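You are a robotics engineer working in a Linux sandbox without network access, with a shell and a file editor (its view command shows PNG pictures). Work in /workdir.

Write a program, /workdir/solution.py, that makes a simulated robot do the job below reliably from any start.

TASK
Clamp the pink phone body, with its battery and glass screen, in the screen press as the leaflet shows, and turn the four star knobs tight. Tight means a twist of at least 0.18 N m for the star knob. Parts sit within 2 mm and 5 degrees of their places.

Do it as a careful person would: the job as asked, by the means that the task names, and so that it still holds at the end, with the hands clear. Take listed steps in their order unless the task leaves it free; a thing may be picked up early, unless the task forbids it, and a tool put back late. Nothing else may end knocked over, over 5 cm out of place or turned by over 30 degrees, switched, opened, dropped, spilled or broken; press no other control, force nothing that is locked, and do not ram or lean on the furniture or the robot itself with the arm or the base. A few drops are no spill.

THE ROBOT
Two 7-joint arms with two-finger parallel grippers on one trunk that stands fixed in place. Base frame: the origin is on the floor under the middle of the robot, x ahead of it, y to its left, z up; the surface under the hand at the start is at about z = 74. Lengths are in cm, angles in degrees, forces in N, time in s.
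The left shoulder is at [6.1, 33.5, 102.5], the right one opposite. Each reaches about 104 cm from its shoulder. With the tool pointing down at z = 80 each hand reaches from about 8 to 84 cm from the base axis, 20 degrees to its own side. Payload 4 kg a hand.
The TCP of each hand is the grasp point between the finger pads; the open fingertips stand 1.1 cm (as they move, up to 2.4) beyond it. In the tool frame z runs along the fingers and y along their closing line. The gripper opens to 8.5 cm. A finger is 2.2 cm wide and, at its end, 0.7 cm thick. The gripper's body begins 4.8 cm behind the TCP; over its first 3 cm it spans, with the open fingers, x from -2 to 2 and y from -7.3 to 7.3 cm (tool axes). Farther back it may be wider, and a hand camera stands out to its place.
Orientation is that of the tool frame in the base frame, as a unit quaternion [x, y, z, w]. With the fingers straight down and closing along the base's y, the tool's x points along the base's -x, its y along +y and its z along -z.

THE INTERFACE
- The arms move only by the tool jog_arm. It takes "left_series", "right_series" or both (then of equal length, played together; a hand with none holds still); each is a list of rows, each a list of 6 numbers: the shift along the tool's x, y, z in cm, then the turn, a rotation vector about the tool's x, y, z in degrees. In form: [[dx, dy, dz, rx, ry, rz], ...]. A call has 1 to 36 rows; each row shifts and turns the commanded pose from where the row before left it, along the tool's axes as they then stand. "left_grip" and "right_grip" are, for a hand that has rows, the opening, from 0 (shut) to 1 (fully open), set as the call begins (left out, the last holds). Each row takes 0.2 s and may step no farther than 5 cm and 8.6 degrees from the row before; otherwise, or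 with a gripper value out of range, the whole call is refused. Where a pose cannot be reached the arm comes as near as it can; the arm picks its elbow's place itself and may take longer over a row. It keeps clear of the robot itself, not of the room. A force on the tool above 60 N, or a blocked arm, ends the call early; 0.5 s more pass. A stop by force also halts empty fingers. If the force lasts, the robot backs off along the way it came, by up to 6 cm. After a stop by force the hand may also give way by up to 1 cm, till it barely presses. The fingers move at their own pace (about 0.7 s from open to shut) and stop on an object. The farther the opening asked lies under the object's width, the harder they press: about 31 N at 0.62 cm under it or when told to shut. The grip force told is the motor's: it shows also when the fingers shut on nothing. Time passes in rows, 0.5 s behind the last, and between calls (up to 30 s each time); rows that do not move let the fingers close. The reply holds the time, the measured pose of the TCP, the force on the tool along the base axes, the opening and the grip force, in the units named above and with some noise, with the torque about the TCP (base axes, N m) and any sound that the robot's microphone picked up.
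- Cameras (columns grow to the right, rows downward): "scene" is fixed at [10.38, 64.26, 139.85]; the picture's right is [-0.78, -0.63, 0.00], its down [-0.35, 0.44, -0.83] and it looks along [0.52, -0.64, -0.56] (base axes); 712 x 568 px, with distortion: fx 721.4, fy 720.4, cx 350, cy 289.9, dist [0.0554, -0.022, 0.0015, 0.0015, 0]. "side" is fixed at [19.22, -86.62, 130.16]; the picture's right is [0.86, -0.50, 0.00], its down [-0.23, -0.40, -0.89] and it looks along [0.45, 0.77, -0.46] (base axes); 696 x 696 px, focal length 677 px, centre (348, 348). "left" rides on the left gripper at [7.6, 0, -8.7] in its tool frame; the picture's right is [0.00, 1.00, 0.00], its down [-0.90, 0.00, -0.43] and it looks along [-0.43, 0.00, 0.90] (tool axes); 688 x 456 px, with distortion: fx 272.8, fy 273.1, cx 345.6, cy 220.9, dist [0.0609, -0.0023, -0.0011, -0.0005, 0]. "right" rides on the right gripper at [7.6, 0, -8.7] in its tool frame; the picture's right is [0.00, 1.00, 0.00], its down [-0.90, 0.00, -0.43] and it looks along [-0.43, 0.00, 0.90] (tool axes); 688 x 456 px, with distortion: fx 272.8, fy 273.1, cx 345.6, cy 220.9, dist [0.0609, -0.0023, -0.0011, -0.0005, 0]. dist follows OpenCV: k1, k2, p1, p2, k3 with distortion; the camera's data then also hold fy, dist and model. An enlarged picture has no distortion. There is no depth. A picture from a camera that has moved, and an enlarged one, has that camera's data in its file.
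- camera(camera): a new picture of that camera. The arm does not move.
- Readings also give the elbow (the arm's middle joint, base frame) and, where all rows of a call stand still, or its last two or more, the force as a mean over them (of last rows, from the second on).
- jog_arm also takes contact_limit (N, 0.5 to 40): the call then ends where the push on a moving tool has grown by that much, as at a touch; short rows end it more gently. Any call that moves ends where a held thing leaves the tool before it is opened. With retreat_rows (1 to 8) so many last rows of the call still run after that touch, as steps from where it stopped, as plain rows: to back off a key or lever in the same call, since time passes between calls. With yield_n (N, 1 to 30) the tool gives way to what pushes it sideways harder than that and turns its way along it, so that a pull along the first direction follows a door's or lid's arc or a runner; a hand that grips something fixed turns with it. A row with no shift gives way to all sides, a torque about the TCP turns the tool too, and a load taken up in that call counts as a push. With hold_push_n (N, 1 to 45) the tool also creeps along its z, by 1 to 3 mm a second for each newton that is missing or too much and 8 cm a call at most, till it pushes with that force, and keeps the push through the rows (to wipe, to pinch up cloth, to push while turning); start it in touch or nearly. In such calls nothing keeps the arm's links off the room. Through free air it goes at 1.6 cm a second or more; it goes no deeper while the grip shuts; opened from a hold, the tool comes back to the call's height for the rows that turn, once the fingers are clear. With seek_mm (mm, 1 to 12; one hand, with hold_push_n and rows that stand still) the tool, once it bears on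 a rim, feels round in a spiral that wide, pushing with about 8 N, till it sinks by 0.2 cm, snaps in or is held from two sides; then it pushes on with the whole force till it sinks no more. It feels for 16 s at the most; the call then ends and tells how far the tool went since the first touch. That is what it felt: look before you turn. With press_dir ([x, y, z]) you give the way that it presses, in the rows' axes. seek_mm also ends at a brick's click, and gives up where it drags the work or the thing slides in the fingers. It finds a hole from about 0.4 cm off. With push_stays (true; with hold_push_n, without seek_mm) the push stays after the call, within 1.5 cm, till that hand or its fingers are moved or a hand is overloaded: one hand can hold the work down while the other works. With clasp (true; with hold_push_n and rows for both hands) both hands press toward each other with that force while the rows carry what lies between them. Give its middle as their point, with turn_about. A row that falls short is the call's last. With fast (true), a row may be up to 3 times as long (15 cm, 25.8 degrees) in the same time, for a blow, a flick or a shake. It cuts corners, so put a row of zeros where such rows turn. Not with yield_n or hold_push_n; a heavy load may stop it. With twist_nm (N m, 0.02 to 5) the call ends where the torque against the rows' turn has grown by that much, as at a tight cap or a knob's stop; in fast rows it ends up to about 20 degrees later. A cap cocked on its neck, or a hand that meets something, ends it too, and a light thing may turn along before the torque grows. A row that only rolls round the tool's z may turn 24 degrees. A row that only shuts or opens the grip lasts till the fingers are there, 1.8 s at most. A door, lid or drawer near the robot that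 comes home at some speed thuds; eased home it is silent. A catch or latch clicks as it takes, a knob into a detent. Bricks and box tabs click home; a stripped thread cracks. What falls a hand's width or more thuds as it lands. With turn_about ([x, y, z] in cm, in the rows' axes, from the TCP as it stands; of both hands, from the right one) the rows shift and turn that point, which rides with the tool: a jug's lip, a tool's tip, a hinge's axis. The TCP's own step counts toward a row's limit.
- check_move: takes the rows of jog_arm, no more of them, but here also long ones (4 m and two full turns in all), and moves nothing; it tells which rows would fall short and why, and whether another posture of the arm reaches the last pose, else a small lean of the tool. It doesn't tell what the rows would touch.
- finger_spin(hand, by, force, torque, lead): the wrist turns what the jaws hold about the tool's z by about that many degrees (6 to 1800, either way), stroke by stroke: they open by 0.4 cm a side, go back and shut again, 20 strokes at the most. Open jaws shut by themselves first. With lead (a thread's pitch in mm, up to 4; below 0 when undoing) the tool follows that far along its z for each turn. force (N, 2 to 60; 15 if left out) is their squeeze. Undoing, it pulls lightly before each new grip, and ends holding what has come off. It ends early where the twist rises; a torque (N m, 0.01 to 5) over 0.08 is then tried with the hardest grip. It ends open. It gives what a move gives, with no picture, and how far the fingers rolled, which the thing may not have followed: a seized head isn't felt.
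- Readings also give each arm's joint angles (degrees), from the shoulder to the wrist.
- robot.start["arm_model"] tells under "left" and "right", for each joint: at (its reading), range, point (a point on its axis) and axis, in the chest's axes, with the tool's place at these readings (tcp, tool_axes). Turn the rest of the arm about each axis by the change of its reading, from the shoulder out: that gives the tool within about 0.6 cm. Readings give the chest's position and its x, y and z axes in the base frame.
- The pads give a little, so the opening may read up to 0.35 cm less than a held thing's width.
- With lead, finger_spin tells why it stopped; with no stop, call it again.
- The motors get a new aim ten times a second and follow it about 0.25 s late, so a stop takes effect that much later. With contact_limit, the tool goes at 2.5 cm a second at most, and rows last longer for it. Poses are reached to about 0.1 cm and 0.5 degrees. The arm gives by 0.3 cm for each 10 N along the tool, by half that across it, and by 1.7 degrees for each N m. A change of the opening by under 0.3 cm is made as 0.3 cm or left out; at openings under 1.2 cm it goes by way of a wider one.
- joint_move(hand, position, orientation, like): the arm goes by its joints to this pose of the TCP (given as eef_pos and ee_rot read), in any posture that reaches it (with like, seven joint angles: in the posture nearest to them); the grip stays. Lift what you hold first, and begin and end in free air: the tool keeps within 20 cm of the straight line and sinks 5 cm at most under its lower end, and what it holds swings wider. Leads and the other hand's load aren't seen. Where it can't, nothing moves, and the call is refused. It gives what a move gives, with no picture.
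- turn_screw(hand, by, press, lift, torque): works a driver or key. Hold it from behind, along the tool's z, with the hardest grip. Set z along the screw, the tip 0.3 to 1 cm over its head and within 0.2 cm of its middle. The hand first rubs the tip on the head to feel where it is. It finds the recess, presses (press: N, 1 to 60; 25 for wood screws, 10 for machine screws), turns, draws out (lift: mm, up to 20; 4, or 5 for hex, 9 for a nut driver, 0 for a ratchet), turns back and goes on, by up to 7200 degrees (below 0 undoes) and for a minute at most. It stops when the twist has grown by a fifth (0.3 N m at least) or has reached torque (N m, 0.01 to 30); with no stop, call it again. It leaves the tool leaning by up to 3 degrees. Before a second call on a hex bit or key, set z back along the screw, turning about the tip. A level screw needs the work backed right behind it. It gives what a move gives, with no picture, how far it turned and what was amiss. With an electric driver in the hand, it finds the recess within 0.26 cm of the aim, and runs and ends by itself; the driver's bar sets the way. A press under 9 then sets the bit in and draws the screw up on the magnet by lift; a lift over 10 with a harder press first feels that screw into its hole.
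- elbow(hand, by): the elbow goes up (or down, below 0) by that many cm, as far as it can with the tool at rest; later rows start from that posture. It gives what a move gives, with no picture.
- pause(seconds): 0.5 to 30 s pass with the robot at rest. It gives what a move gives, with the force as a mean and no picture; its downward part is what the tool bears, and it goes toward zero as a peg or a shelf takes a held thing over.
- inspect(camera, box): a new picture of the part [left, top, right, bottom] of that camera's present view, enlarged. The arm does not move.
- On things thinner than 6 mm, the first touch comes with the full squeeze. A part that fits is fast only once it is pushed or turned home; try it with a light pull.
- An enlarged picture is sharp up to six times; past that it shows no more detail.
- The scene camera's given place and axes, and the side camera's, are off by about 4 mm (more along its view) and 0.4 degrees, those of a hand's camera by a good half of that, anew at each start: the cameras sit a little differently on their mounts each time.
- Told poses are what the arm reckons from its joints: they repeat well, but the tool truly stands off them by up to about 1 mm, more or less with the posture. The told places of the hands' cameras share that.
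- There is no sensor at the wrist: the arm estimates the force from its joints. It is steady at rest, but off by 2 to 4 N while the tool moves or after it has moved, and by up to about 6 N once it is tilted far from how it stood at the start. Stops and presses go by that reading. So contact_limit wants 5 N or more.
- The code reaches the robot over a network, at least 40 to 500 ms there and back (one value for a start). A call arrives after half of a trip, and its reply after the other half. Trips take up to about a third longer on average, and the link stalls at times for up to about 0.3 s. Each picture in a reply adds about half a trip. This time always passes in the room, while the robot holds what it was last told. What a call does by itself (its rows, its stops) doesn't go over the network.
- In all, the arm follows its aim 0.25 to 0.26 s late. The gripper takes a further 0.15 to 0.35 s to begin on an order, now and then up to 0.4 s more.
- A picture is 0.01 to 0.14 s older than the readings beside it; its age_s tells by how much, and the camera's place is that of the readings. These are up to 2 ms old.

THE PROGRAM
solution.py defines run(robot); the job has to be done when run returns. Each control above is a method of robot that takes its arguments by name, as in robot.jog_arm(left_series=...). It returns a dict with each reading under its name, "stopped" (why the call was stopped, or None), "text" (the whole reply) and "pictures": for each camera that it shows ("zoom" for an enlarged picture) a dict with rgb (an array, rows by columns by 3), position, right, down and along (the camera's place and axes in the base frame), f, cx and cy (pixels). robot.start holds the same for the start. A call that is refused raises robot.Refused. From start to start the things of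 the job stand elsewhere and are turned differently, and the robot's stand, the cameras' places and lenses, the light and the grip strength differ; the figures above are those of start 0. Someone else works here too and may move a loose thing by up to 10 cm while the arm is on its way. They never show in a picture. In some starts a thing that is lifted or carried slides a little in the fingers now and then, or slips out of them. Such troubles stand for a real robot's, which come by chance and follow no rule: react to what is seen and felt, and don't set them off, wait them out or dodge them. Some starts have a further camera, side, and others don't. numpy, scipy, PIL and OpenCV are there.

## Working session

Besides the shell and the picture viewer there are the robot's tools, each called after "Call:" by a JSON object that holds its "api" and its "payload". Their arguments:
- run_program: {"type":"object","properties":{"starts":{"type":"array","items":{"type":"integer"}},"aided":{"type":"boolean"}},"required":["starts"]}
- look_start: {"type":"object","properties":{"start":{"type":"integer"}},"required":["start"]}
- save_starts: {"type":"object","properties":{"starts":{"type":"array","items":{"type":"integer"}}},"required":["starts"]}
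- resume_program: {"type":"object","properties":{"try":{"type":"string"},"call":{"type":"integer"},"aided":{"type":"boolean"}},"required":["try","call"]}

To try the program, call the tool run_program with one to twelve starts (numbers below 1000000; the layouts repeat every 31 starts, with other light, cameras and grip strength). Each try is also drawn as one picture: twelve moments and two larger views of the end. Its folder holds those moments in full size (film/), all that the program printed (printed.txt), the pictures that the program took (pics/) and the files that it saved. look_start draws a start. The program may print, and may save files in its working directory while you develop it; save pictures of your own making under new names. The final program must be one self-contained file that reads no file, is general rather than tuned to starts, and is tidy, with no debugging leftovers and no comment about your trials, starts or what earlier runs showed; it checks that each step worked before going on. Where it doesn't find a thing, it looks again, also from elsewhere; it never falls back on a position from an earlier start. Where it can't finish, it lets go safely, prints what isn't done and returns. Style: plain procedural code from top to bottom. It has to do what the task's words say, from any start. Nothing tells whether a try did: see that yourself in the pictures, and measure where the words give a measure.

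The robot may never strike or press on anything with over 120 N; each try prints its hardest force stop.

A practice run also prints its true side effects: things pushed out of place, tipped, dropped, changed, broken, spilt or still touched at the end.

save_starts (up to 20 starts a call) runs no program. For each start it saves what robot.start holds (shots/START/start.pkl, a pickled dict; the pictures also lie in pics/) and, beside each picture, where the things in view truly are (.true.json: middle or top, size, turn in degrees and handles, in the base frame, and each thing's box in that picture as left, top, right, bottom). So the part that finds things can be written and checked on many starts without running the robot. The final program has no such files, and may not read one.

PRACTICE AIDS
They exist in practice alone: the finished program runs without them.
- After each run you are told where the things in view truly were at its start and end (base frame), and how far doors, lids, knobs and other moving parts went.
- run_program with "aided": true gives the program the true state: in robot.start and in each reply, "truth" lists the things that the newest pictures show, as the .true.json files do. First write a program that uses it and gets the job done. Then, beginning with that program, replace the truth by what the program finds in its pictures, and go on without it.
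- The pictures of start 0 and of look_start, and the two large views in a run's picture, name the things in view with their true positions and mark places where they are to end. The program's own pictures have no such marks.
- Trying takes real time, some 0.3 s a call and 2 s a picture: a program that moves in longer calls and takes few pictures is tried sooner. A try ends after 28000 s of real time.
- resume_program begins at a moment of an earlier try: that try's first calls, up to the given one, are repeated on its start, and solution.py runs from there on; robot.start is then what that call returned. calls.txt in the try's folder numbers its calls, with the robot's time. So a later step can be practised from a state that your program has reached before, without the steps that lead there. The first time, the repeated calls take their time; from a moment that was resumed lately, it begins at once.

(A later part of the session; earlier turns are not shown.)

```bash
cd /workdir && cat src/a_geom.py src/b_shapes.py src/c_parts.py src/e_arm.py
```

```text
"""Assemble the phone in the screen press and tighten its four star knobs.

The order is the leaflet's: corner guides, phone body, battery, glass screen,
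foam pad, pressure plate, cross bars, star knobs. Each part is found by fitting
its edges to the hand cameras' pictures, measured again in the fingers, lowered
by touch and looked at in its seat. One that has slipped or been moved is looked
for and fetched anew.

Lengths are in cm and angles in degrees. A pose is a 4 x 4 matrix. A part's
own frame has its origin in the middle of its foot, with z upward.
"""
from functools import lru_cache
from itertools import product

import cv2
import numpy as np
from scipy.optimize import least_squares
from scipy.spatial.transform import Rotation


class GiveUp(Exception):
    """The job cannot be carried on."""


class Awkward(Exception):
    """The part cannot be put in its place with the grip that it is held in."""


class Slipped(Exception):
    """The hand has lost the part that it held."""


# ---------------------------------------------------------------- poses

def shift(x=0.0, y=0.0, z=0.0):
    pose = np.eye(4)
    pose[:3, 3] = x, y, z
    return pose


def turn(x=0.0, y=0.0, z=0.0):
    pose = np.eye(4)
    pose[:3, :3] = cv2.Rodrigues(np.radians(np.array([x, y, z], float)))[0]
    return pose


def nudge(six):
    return shift(*six[:3]) @ turn(*six[3:6])


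def inv(pose):
    return np.linalg.inv(pose)


def gap(a, b):
    """Shift and rotation vector that lead from pose a to pose b, in a's axes."""
    step = inv(a) @ b
    return np.r_[step[:3, 3], Rotation.from_matrix(step[:3, :3]).as_rotvec(degrees=True)]


def apply(pose, points):
    return np.asarray(points, float) @ pose[:3, :3].T + pose[:3, 3]


def norm(v):
    return np.linalg.norm(v, axis=-1)


def unit(v):
    return v / np.maximum(norm(v), 1e-9)[..., None]


def wrap(angle, period=360.0):
    return (angle + period / 2) % period - period / 2


def bearing(v):
    return float(np.degrees(np.arctan2(v[1], v[0])))


def yaw_of(pose):
    return bearing(pose[:, 0])


def tilt_of(pose):
    return float(np.degrees(np.arccos(np.clip(pose[2, 2], -1, 1))))


def apart(a, b):
    return float(norm(a[:2, 3] - b[:2, 3]))


def turned(pose, angles):
    return [pose @ turn(z=angle) for angle in angles]


def level(pose, z):
    return shift(pose[0, 3], pose[1, 3], z) @ turn(z=yaw_of(pose))


# ---------------------------------------------------------------- shapes
# A shape holds points along its edges, for matching with pictures, and
# triangles, for telling which of those points are hidden. An edge's hue is the
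# way in which the colour changes from its outside to its inside (zero: any).

ANY, DARK, LIGHT = (0, 0, 0), (-1, -1, -1), (1, 1, 1)
ORANGE, RED, PINK = (1, 0, -2), (1, -1, -1), (1, -1.5, 0)
GREEN, BLUE = (-1, 1, -0.2), (-2, 0, 1)


def ring(outline, z):
    return np.c_[outline, np.full(len(outline), float(z))]


def oblong(hx, hy, radius=0.0, x=0.0, y=0.0):
    points = []
    for k, (sx, sy) in enumerate(((1, 1), (-1, 1), (-1, -1), (1, -1))):
        for a in np.radians(90 * k + np.linspace(0, 90, 5 if radius > 0.3 else 3 if radius else 1)):
            points.append([x + sx * (hx - radius) + radius * np.cos(a),
                           y + sy * (hy - radius) + radius * np.sin(a)])
    return np.array(points)


def circle(radius, x=0.0, y=0.0, count=16, lobe=0.0):
    a = np.linspace(0, 2 * np.pi, count, endpoint=False)
    r = radius + lobe * np.cos(6 * a)
    return np.c_[x + r * np.cos(a), y + r * np.sin(a)]


def edges(starts, ends, face1, face2, hue, marked, outward=None, spacing=0.25):
    lengths = norm(ends - starts)
    counts = np.ceil(lengths / spacing).astype(int)
    i = np.repeat(np.arange(len(starts)), counts)
    along = np.concatenate([(np.arange(n) + 0.5) / max(n, 1) for n in counts])[:, None]
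    outward = unit(face1 + face2) if outward is None else outward
    return {"point": starts[i] + along * (ends - starts)[i], "tangent": unit(ends - starts)[i],
            "face1": face1[i], "face2": face2[i], "outward": outward[i],
            "length": lengths[i] / counts[i], "marked": np.full(len(i), marked),
            "hue": np.tile(unit(np.array(hue, float)), (len(i), 1)),
            "triangle": np.zeros((0, 3, 3))}


def join(*shapes):
    return {key: np.concatenate([s[key] for s in shapes]) for key in shapes[0]}


def moved(shape, pose):
    out = dict(shape, point=apply(pose, shape["point"]), triangle=apply(pose, shape["triangle"]))
    for key in ("tangent", "face1", "face2", "outward"):
        out[key] = shape[key] @ pose[:3, :3].T
    return out


def subset(shape, keep):
    return {key: value if key == "triangle" else value[keep] for key, value in shape.items()}


def solid(levels, hue, creased=False, spacing=0.25):
    """A body through (outline, z) levels; creased: its top rim shows from all sides."""
    rings = [ring(outline, z) for outline, z in levels]
    after = [np.roll(r, -1, 0) for r in rings]
    up = np.tile([0.0, 0.0, 1.0], (len(rings[0]), 1))
    sides = [unit(np.cross(after[k] - rings[k], rings[k + 1] - rings[k]))
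             for k in range(len(rings) - 1)]
    faces = [-up] + sides + [up]
    pieces, triangles = [], []
    for k, r in enumerate(rings):
        top = k == len(rings) - 1
        pieces.append(edges(r, after[k], faces[k], faces[k + 1], hue, creased and top, None, spacing))
        if not top:
            pieces.append(edges(r, rings[k + 1], sides[k], np.roll(sides[k], 1, 0), hue, False,
                                None, spacing))
            triangles += [np.stack([r, after[k], after[k + 1]], 1),
                          np.stack([r, after[k + 1], rings[k + 1]], 1)]
    for r, way in ((rings[0], -1), (rings[-1], 1)):
        triangles.append(np.stack([np.tile(r[0], (len(r) - 2, 1)), r[1:-1], r[2:]][::way], 1))
    return dict(join(*pieces), triangle=np.concatenate(triangles))


def patch(outline, z, hue, spacing=0.25):
    """The border of a hole or a print on a face that looks upward."""
    r = ring(outline, z)
    after = np.roll(r, -1, 0)
    up = np.tile([0.0, 0.0, 1.0], (len(r), 1))
    return edges(r, after, up, up, hue, True, unit(np.cross(after - r, up)), spacing)


def underside(outline, hue):
    """The same on the foot of a part."""
    return moved(patch(outline[::-1] * (1, -1), 0, hue), turn(x=180))


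def block(x0, x1, y0, y1, z0, z1):
    outline = oblong((x1 - x0) / 2, abs(y1 - y0) / 2, 0, (x0 + x1) / 2, (y0 + y1) / 2)
    return solid([(outline, z0), (outline, z1)], ANY, spacing=0.8)


def ell(inset):
    a, b = 1.3 - inset, 0.3 + inset
    return np.array([[a, a], [-a, a], [-a, b], [b, b], [b, -a], [a, -a]])


# ---------------------------------------------------------------- the parts

PLATE_TOP, MAT_TOP, PIN_TOP, GUIDE_TOP, STUD_TOP = 1.4, 1.6, 2.3, 3.8, 5.9
BENCH, BENCH_FRONT, RACK_TOP, LEAFLET_SLOPE = 74.0, 24.0, 1.0, 62.0
CORNERS = ((1, 1), (-1, 1), (-1, -1), (1, -1))
STUDS = [(3.6 * sx, 4.8 * sy) for sx, sy in CORNERS]
GUIDE_AT = (5.95, 2.65)
GUIDE_HOLES = ((-0.7, 0.8), (0.8, -0.7))

MAT = solid([(oblong(6.1, 2.8), PLATE_TOP), (oblong(6.1, 2.8), MAT_TOP)], RED)
SHAPES = {
    "press": join(
        solid([(oblong(9.4, 6.1), 0.2), (oblong(9.5, 6.2), 0.3), (oblong(9.5, 6.2), 1.3),
               (oblong(9.4, 6.1), PLATE_TOP)], ANY),
        MAT,
        *[solid([(circle(0.3, x, y, 12), PLATE_TOP), (circle(0.3, x, y, 12), STUD_TOP - 0.2),
                 (circle(0.2, x, y, 12), STUD_TOP)], ANY) for x, y in STUDS]),
    "guide": join(
        solid([(ell(0.015), 0.015), (ell(0.015), 2.385)], ORANGE, spacing=0.15),
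        *[patch(circle(0.26, x, y), 2.4, DARK) for x, y in GUIDE_HOLES],
        *[underside(circle(0.26, x, y), DARK) for x, y in GUIDE_HOLES]),
    "body": join(
        solid([(oblong(6.1, 2.8, 0.6), 0), (oblong(6.2, 2.9, 0.7), 0.1),
               (oblong(6.2, 2.9, 0.7), 0.7)], PINK),
        patch(oblong(1.5, 2.4, 0, 4.2), 0.7, GREEN), patch(oblong(0.45, 2.2, 0, -5.4), 0.7, GREEN)),
    "battery": join(
        solid([(oblong(3.5, 2.0, 0.1), 0.02), (oblong(3.5, 2.0, 0.1), 0.38)], DARK),
        patch(oblong(3.42, 0.49, 0, 0, 1.44), 0.4, LIGHT),
        patch(oblong(1.55, 0.43, 0, -1.55, -1.18), 0.4, LIGHT)),
    "glass": join(
        solid([(oblong(6.2, 2.9, 0.7), 0), (oblong(6.2, 2.9, 0.7), 0.25)], DARK),
        *[patch(oblong(0.08, 1.08, 0, x), 0.3, LIGHT) for x in (-5.55, 5.55)]),
    "foam": solid([(oblong(6.15, 2.85, 0.7), 0), (oblong(6.15, 2.85, 0.7), 0.6)], GREEN),
    "plate": solid([(oblong(6.2, 2.9, 0.7), 0.03), (oblong(6.2, 2.9, 0.7), 0.97)], ANY, creased=True),
    "bar": join(
        solid([(oblong(6.0, 0.9, 0.2), 0), (oblong(6.0, 0.9, 0.2), 1.0)], ANY, creased=True),
        *[patch(circle(0.38, x), 1.0, DARK) for x in (-4.8, 4.8)],
        *[underside(circle(0.38, x), DARK) for x in (-4.8, 4.8)]),
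    "knob": join(
        solid([(circle(1.345, count=48, lobe=0.11), 0.9), (circle(1.345, count=48, lobe=0.11), 1.75),
               (circle(1.22, count=48, lobe=0.1), 2.0)], DARK),
        patch(circle(1.22, count=48, lobe=0.1), 2.0, ANY),
        solid([(circle(0.71), 0), (circle(0.71), 0.9)], ANY),
        underside(circle(0.71), ORANGE), underside(circle(0.33), DARK)),
}

# A skin is the outside of a part that has one tone; of the press, it is the rubber mat.
TONES = {"press": 42, "guide": 60, "body": 6, "battery": "dark", "glass": "dark", "foam": 175,
         "plate": -117, "bar": "grey", "knob": "dark"}
SKINS = {kind: subset(shape, (shape["face1"] != shape["face2"]).any(1)) for kind, shape in SHAPES.items()}
SKINS["press"] = MAT
# Over the dark inside of the phone, the battery and the glass can be lighter than their ground.
HUELESS = {kind: dict(shape, hue=shape["hue"] * shape["marked"][:, None]) for kind, shape in SHAPES.items()}
# The ends of its labels tell best how far along the battery lies.
LABEL_ENDS = SHAPES["battery"]["marked"] & (abs(SHAPES["battery"]["tangent"][:, 1]) > 0.7)
HUELESS["battery"]["length"] = SHAPES["battery"]["length"] * np.where(LABEL_ENDS, 4, 1)
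OVER_PRESS = dict(SHAPES, battery=HUELESS["battery"], glass=HUELESS["glass"])
BRASS, CELL = 78, 0.25

LEAFLET = moved(join(patch(oblong(21.0, 14.85, 0, 0, 14.85), 0, LIGHT, 1.0),
                     patch(oblong(5.3, 3.45, 0, 12.7, 4.6), 0, DARK, 0.5),
                     patch(oblong(1.5, 1.6, 0, 12.7, 4.6), 0, BLUE, 0.5)), turn(x=LEAFLET_SLOPE))
# The open fingers as the hand's camera sees them, with their rounded corner left off.
PADS = join(*[solid([(oblong(0.975, 0.39, 0, -0.125, y), z) for z in (-2.6, 1.15)], DARK, spacing=0.1)
              for y in (-4.675, 4.675)])
PADS = subset(PADS, (PADS["point"][:, 2] > -2.2)
              & ((abs(PADS["point"][:, 1]) < 4.6) | (PADS["point"][:, 2] > 0.4)))

# size: the box round it; period: the turn after which it looks the same; width: between the jaws;
# side: the heights between which the jaws can bear; tips: the fingertips' height over its foot;
# entry: the height in the press at which it meets its seat; play: the room that it has there;
# pushes: the forces with which it is seated, one after the other as far as needed.
KINDS = {
    "guide": dict(name="corner guide", size=(2.6, 2.6, 2.4), period=360, width=2.6, side=(0.0, 2.4),
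                  tips=0.9, entry=PIN_TOP, play=0.07, pushes=(12, 22, 34)),
    "body": dict(name="phone body", size=(12.4, 5.8, 0.7), period=360, width=5.8, side=(0.1, 0.7),
                 tips=0.05, entry=GUIDE_TOP, play=0.06, pushes=(6, 10)),
    "battery": dict(name="battery", size=(7.0, 4.0, 0.4), period=360, width=4.0, side=(0.0, 0.4),
                    tips=0.12, entry=MAT_TOP + 0.7, play=0.1, pushes=()),
    "glass": dict(name="glass screen", size=(12.4, 5.8, 0.3), period=180, width=5.8, side=(0.0, 0.3),
                  tips=0.0, entry=GUIDE_TOP, play=0.06, pushes=(5,)),
    "foam": dict(name="foam pad", size=(12.3, 5.7, 0.6), period=180, width=5.7, side=(0.0, 0.6),
                 tips=0.12, entry=GUIDE_TOP, play=0.1, pushes=()),
    "plate": dict(name="pressure plate", size=(12.4, 5.8, 1.0), period=180, width=5.8, side=(0.0, 1.0),
                  tips=0.22, entry=GUIDE_TOP, play=0.06, pushes=(6, 10)),
    "bar": dict(name="cross bar", size=(12.0, 1.8, 1.0), period=180, width=1.8, side=(0.0, 1.0),
                tips=0.22, entry=STUD_TOP, play=0.12, pushes=(7, 14)),
    "knob": dict(name="star knob", size=(2.8, 2.8, 2.0), period=60, width=2.8, side=(0.9, 1.75),
                 tips=0.55, entry=STUD_TOP, play=0.1, pushes=()),
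}

HOVER, LET_GO, KNOB_OPEN, REGRIP = 1.5, 0.8, 3.6, 28.0
FEELING = np.array([(0, 0), (0, 0), (1, 0), (-1, 0), (0, 1), (0, -1), *CORNERS,
                    (2.5, 0), (-2.5, 0), (0, 2.5), (0, -2.5)])

SEATS = {
    "guide": [shift(sx * GUIDE_AT[0], sy * GUIDE_AT[1], PLATE_TOP) @ turn(z=90 * k)
              for k, (sx, sy) in enumerate(CORNERS)],
    "body": [shift(z=MAT_TOP)],
    "battery": [shift(-1.2, 0, MAT_TOP + 0.3)],
    "glass": [shift(z=MAT_TOP + 0.7)],
    "foam": [shift(z=MAT_TOP + 1.0)],
    "plate": [shift(z=MAT_TOP + 1.6)],
    "bar": [shift(x, 0, MAT_TOP + 2.6) @ turn(z=90) for x in (-3.6, 3.6)],
    "knob": [shift(*STUDS[k], MAT_TOP + 3.6) for k in (1, 3, 0, 2)],
}


# ---------------------------------------------------------------- the arms

HANDS = ("left", "right")
DOWN = turn(y=180)
FULL_WIDTH = 8.5
EMPTY = 0.65  # jaws that have shut so far past a part's width do not hold it
UPPER_ARM, FOREARM, WRIST_TO_TCP, STRETCH = 42.1, 31.4, 30.95, 72.7


def call(job, control, **arguments):
    reply = getattr(job["robot"], control)(**arguments)
    if "left_eef_pos" in reply:
        job["now"] = reply
    return reply


def tool(job, hand):
    pose = shift(*(job["now"][hand + "_eef_pos"] + job["offset"][hand]))
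    pose[:3, :3] = Rotation.from_quat(job["now"][hand + "_ee_rot"]).as_matrix()
    return pose


def opening(job, hand):
    return float(job["now"][hand + "_gripper_width"])


def force(job, hand):
    return np.array(job["now"][hand + "_contact_force"], float)


def tip(width):
    """How far the fingertips stand beyond the TCP; the fingers swing on links."""
    return np.sqrt(5.75 ** 2 - (width / 2 - 0.55) ** 2) - 3.27


def hand_blocks(width):
    """The gripper, its cameras and the wrist as boxes in the tool frame."""
    w, t = width / 2, tip(width)
    finger = [(1.1, w, w + 0.8, t - 3.8, t), (0.8, w + 0.8, w + 1.6, t - 4.0, t - 1.0),
              (1.4, w + 0.1, w + 2.2, t - 6.5, t - 3.7), (1.4, w + 1.0, w + 3.2, t - 7.5, t - 4.6),
              (2.0, 0.6 * w, w + 2.0, -7.8, t - 6.0)]
    return [(-x, x, s * y0, s * y1, z0, z1) for x, y0, y1, z0, z1 in finger for s in (1, -1)] + [
        (-1.5, 1.5, -7.3, 7.3, -8.0, -4.8), (-3.8, 3.8, -6.5, 6.5, -12.0, -6.5),
        (-4.4, 4.4, -4.4, 4.4, -34.0, -12.0), (-6.8, -3.0, -2.5, 2.5, -11.5, -6.8),
        (3.0, 8.5, -4.6, 4.6, -17.0, -13.0), (4.0, 10.2, -2.0, 2.0, -12.0, -7.2)]


def box_points(x0, x1, y0, y1, z0, z1, spacing):
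    """Points all over the faces of a box."""
    lines = [np.linspace(a, b, int(np.ceil(abs(b - a) / spacing)) + 1)
             for a, b in ((x0, x1), (y0, y1), (z0, z1))]
    points = np.stack(np.meshgrid(*lines, indexing="ij"), -1)
    face = np.ones(points.shape[:3], bool)
    face[1:-1, 1:-1, 1:-1] = False
    return points[face]


@lru_cache(maxsize=None)
def hand_points(width):
    """Points on the hand, and the room that each should keep round it."""
    points = np.concatenate([box_points(*b, 0.6 if k < 4 else 1.2 if k < 10 else 2.5)
                             for k, b in enumerate(hand_blocks(width))])
    return points, np.interp(points[:, 2], (-12, -5, -1.5), (1.5, 0.7, 0.1))


def hand_cover(width, pose):
    return apply(pose, np.concatenate([block(*b)["triangle"] for b in hand_blocks(width)[:12]]))


def wrist_of(pose):
    return pose[:3, 3] - WRIST_TO_TCP * pose[:3, 2]


def posture(job, hand, pose):
    """With the elbow up: the arm's stretch, the wrist's bend, its twist and the tool's roll."""
    line = wrist_of(pose) - job["shoulder"][hand]
    stretch = float(norm(line))
    ahead = line / stretch
    upward = unit(np.array([0.0, 0.0, 1.0]) - ahead[2] * ahead)
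    cos = np.clip((stretch ** 2 + FOREARM ** 2 - UPPER_ARM ** 2) / (2 * stretch * FOREARM), -1, 1)
    sin = np.sqrt(1 - cos ** 2)
    forearm, under = cos * ahead - sin * upward, -sin * ahead - cos * upward
    local = pose[:3, :3].T @ forearm
    twist = bearing((pose[:3, 2] @ under, pose[:3, 2] @ np.cross(forearm, under)))
    return stretch, float(np.degrees(np.arccos(np.clip(local[2], -1, 1)))), twist, -bearing(local)


def reachable(job, hand, pose, spare=0.0):
    stretch, bend, twist, roll = posture(job, hand, pose)
    across = bearing(wrist_of(pose) - job["shoulder"][hand]) * (-1 if hand == "left" else 1)
    return (28 < stretch <= STRETCH + 0.01 - spare and across < 75
            and 25 < bend < 110 and abs(twist) < 75 and abs(roll) < 155)


def drawn_in(job, hand, pose):
    """The pose, shifted toward the shoulder on the level as far as the arm's length demands."""
    line = wrist_of(pose) - job["shoulder"][hand]
    over = norm(line[:2]) - np.sqrt(STRETCH ** 2 - line[2] ** 2)
    return shift(*(-max(over, 0.0) * unit(line[:2]))) @ pose


def obstacle(pose, x0, x1, y0, y1, z0, z1):
    return (inv(pose @ shift((x0 + x1) / 2, (y0 + y1) / 2, (z0 + z1) / 2)),
            np.array([x1 - x0, y1 - y0, z1 - z0]) / 2)


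def part_box(kind):
    x, y, z = KINDS[kind]["size"]
    return -x / 2, x / 2, -y / 2, y / 2, 0.0, z


def furniture(job, hand):
    """Boxes round the press, the leaflet, the wall and the work places to either side."""
    press, leaflet = job["press"][hand], job["leaflet"]
    boxes = [obstacle(job["site"], *b) for b in (
        (-150, 150, 39, 80, -50, 150), (44, 90, -9.3, -0.5, -1, 1.8), (45.4, 90, -8, -1.7, -1, 7),
        (42.7, 90, 1.5, 13, -1, 1.6), (52, 90, 0, 15, -1, 7), (52, 120, 18, 40, -1, 30), (-120, -43, 0, 40, -1, 13))]
    boxes.append(obstacle(press, -9.5, 9.5, -6.2, 6.2, -1, PLATE_TOP))
    boxes += [obstacle(press, x - 0.3, x + 0.3, y - 0.3, y + 0.3, 0, STUD_TOP) for x, y in STUDS]
    reach = 21.3
    if leaflet is None:
        leaflet, reach = job["site"] @ shift(y=17.5), 32.0
    return boxes + [obstacle(leaflet @ turn(x=LEAFLET_SLOPE), -reach, reach, -1, 31, -1.5, 0),
                    obstacle(leaflet @ turn(x=LEAFLET_SLOPE), 4 - reach, reach - 4, -1, 26, -14, 0),
                    obstacle(leaflet, -reach, reach, 0, 20, -1, 0.5)]


def obstacles(job, hand, but=None):
    boxes = sum(job["racks"].values(), furniture(job, hand))
    for kind, seat in job["placed"]:
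        if seat is not but:
            arms = [(-1.3, 1.3, 0.3, 1.3, 0, 2.4), (0.3, 1.3, -1.3, 1.3, 0, 2.4)]
            boxes += [obstacle(job["press"][hand] @ seat, *b)
                      for b in (arms if kind == "guide" else [part_box(kind)])]
    return boxes + [obstacle(p["pose"], *part_box(p["kind"])) for p in job["loose"] if p is not but]


def distances(points, boxes):
    """From each point to the nearest box; below zero inside one."""
    nearest = np.full(len(points), 99.0)
    for into, half in boxes:
        out = abs(apply(into, points)) - half
        nearest = np.minimum(nearest, norm(np.maximum(out, 0)) + np.minimum(out.max(1), 0))
    return nearest


def room(job, hand, pose, width, boxes):
    """How much more room than it needs the hand has at this pose."""
    points, need = hand_points(round(width, 1))
    need = np.maximum(job["caution"] * need, 0.1)
    points = apply(pose, points)
    if (points[:, 2] - need).min() < job["press"][hand][2, 3] - 0.15:
        return -1.0
    return float((distances(points, boxes) - need).min())


def between(a, b, step=4.0, degrees=8.0):
    """Poses along the straight way from a to b."""
    change = gap(a, b)
    count = int(max(1, np.ceil(norm(change[:3]) / step), np.ceil(norm(change[3:]) / degrees)))
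    return [a @ nudge(change * (k + 1) / count) for k in range(count)]


def follow(job, hand, way, stopped, touching):
    """Keep track of the commanded pose, from which rows count; the readings scatter round it."""
    aim, measured = way[-1], tool(job, hand)
    off, gone = gap(aim, measured), gap(way[0], aim)
    if stopped and touching and "row's line" in stopped:
        line = [way[0]] + [p for a, b in zip(way, way[1:]) for p in between(a, b, 0.02, 0.5)]
        aim, doubt = min(line, key=lambda p: norm(gap(p, measured) * (1, 1, 1, 0.05, 0.05, 0.05))), 1.0
    elif stopped or norm(off[:3]) > 0.8 + touching or norm(off[3:]) > 3 + 3 * touching:
        aim, doubt, stopped = measured, 4.0, stopped or "fell short"
    else:
        doubt = job["doubt"][hand] + 0.03 + (0.08 * norm(gone[:3])) ** 2 + (0.015 * norm(gone[3:])) ** 2
        if not touching:
            doubt /= doubt + 1
            aim = aim @ nudge(np.r_[doubt * off[:3], 0.4 * doubt * off[3:]])
    job["aim"][hand], job["doubt"][hand] = aim, doubt
    return stopped


def jog(job, hand, poses, width=None, touching=False, **options):
    """Lead the hand through the poses. Gives the reason if it was stopped."""
    if width is not None:
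        options[hand + "_grip"] = float(np.clip(width / FULL_WIDTH, 0, 1))
    for first in range(0, len(poses), 36):
        way = [job["aim"][hand]] + poses[first:first + 36]
        options[hand + "_series"] = [gap(a, b).round(4).tolist() for a, b in zip(way, way[1:])]
        stopped = call(job, "jog_arm", **options)["stopped"]
        stopped = follow(job, hand, way, stopped, touching or "contact_limit" in options)
        load = job["load"]
        if load and (opening(job, load["hand"]) < load["grasp"]["width"] - EMPTY or "left the tool" in str(stopped)):
            raise Slipped
        if stopped:
            return stopped
    return None


def move(job, hand, pose, width=None, step=4.0, **options):
    return jog(job, hand, between(job["aim"][hand], pose, step), width, **options)


def grip(job, hand, width):
    """Set the fingers; a stop halts them, so the order is given again."""
    for _ in range(4):
        if not jog(job, hand, [job["aim"][hand]] * 3, width, touching=True):
            return


def settle(job, hand, pose, heights=(0.7, 0.4, 0.2, 0.0)):
    """Come down on the pose in short moves, each of which corrects the aim."""
    for height in heights:
        move(job, hand, shift(z=height) @ pose, step=0.4)


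def lean_and_yaw(pose):
    """A tool's orientation as a turn about the vertical, followed by a lean (a rotation vector)."""
    axis = np.cross([0.0, 0.0, -1.0], pose[:3, 2])
    lean = unit(axis) * (180 - tilt_of(pose))
    return lean, yaw_of(inv(turn(*lean)) @ pose @ DOWN)


def route(job, hand, goal, height):
    """Poses that go up to the height, across, and down to the goal, rolling the way the wrist can."""
    start = job["aim"][hand]
    a, b = (drawn_in(job, hand, shift(z=max(height - p[2, 3], 0)) @ p) for p in (start, goal))
    (lean_a, yaw_a), (lean_b, yaw_b) = lean_and_yaw(a), lean_and_yaw(b)
    roll = -bearing(start[:3, :3].T @ (wrist_of(start) - np.array(job["now"][hand + "_elbow"])))
    roll += wrap(posture(job, hand, a)[3] - roll)
    slew = wrap(bearing(wrist_of(b) - job["shoulder"][hand]) - bearing(wrist_of(a) - job["shoulder"][hand]))
    expected = slew + roll - posture(job, hand, b)[3]
    yaw_by = expected + wrap(yaw_b - yaw_a - expected)
    count = int(max(1, np.ceil(norm(b[:3, 3] - a[:3, 3]) / 3.5),
                    np.ceil((abs(yaw_by) + norm(lean_b - lean_a)) / 8.2)))
    across = [drawn_in(job, hand, shift(*(a[:3, 3] + t * (b[:3, 3] - a[:3, 3])))
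                       @ turn(*(lean_a + t * (lean_b - lean_a))) @ turn(z=yaw_a + t * yaw_by) @ DOWN)
              for t in np.arange(1, count + 1) / count]
    return between(start, a, 3.0) + across + between(b, goal, 3.0)


def way_is_clear(job, hand, poses, width):
    boxes, load = obstacles(job, hand), job["load"]
    if any(room(job, hand, pose, width, boxes) < 0.5 for pose in poses):
        return False
    if not load:
        return True
    boxes.append(obstacle(job["press"][hand], -99, 99, -99, 99, -9, 0))
    points = apply(load["pose"], box_points(*part_box(load["kind"]), 1.0))
    return all(distances(apply(pose, points), boxes).min() > 0.8 for pose in poses)


def travel(job, hand, goal, width=None):
    """Take the hand to a pose in free air, by the lowest clear way."""
    for _ in range(2):
        start = job["aim"][hand]
        widest = max(opening(job, hand), width or 0.0)
        for climb in (0, 2, 4, 7, 11, 16, 22):
            poses = route(job, hand, goal, min(start[2, 3], goal[2, 3]) + climb)
            fine = [p for a, b in zip([start] + poses, poses) for p in between(a, b, 1.8)]
            middle = [p for p in fine if all(apart(p, q) > 0.5 or norm(gap(p, q)[3:]) > 5 for q in (start, goal))]
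            if not job["press"] or way_is_clear(job, hand, middle, widest):
                break
        stopped = jog(job, hand, poses, width)
        if not stopped:
            return
        if "left the tool" not in stopped:
            break
    note("DETOUR", gap(goal, tool(job, hand)))
    move(job, hand, drawn_in(job, hand, shift(z=7) @ job["aim"][hand]))
    if contorted(job, hand):
        change_posture(job, hand, parking(job, hand))
    change_posture(job, hand, drawn_in(job, hand, shift(z=7) @ goal))
    move(job, hand, goal, width)


def elbow_up(job, hand, pose):
    """The joint angles with which the arm reaches the pose, its elbow up."""
    stretch, bend, twist, roll = posture(job, hand, pose)
    line = wrist_of(pose) - job["shoulder"][hand]
    elbow = np.arccos(np.clip((stretch ** 2 - UPPER_ARM ** 2 - FOREARM ** 2) / (2 * UPPER_ARM * FOREARM), -1, 1))
    raised = (bearing((norm(line[:2]), line[2]))
              + bearing((UPPER_ARM + FOREARM * np.cos(elbow), FOREARM * np.sin(elbow))))
    side = -1 if hand == "left" else 1
    return np.array([side * bearing(line), 90 - raised, 0.0, np.degrees(elbow), -side * twist, bend, -side * roll])


def contorted(job, hand):
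    """Whether the shoulder or the wrist is turned the wrong way round, and so near a joint's end."""
    off = job["now"][hand + "_joint angles"] - elbow_up(job, hand, tool(job, hand))
    return max(abs(off[0]), abs(off[4])) > 100


def change_posture(job, hand, pose):
    """Go to the pose by the joints, ending with the elbow up."""
    try:
        call(job, "joint_move", hand=hand, position=(pose[:3, 3] - job["offset"][hand]).tolist(),
             orientation=Rotation.from_matrix(pose[:3, :3]).as_quat().tolist(), like=elbow_up(job, hand, pose).tolist())
        note("POSTURE", hand, job["now"][hand + "_joint angles"])
        job["aim"][hand], job["doubt"][hand] = tool(job, hand), 1.0
    except job["robot"].Refused:
        note("REFUSED", __import__("sys").exc_info()[1])
        move(job, hand, pose)


def parking(job, hand):
    side = 1 if hand == "left" else -1
    roll = np.clip(posture(job, hand, job["aim"][hand])[3], -110, 110)
    return shift(*job["shoulder"][hand]) @ shift(36, 12 * side, -4) @ turn(z=180 + 18 * side - roll) @ DOWN


def park(job, hand):
    pose = parking(job, hand)
    if norm(gap(pose, job["aim"][hand])[:3]) > 2:
        travel(job, hand, pose)
    if contorted(job, hand):
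        change_posture(job, hand, pose)


def take_turn(job, hand):
    """Only one hand works over the bench at a time."""
    park(job, HANDS[1 - HANDS.index(hand)])
    if contorted(job, hand):
        park(job, hand)
```

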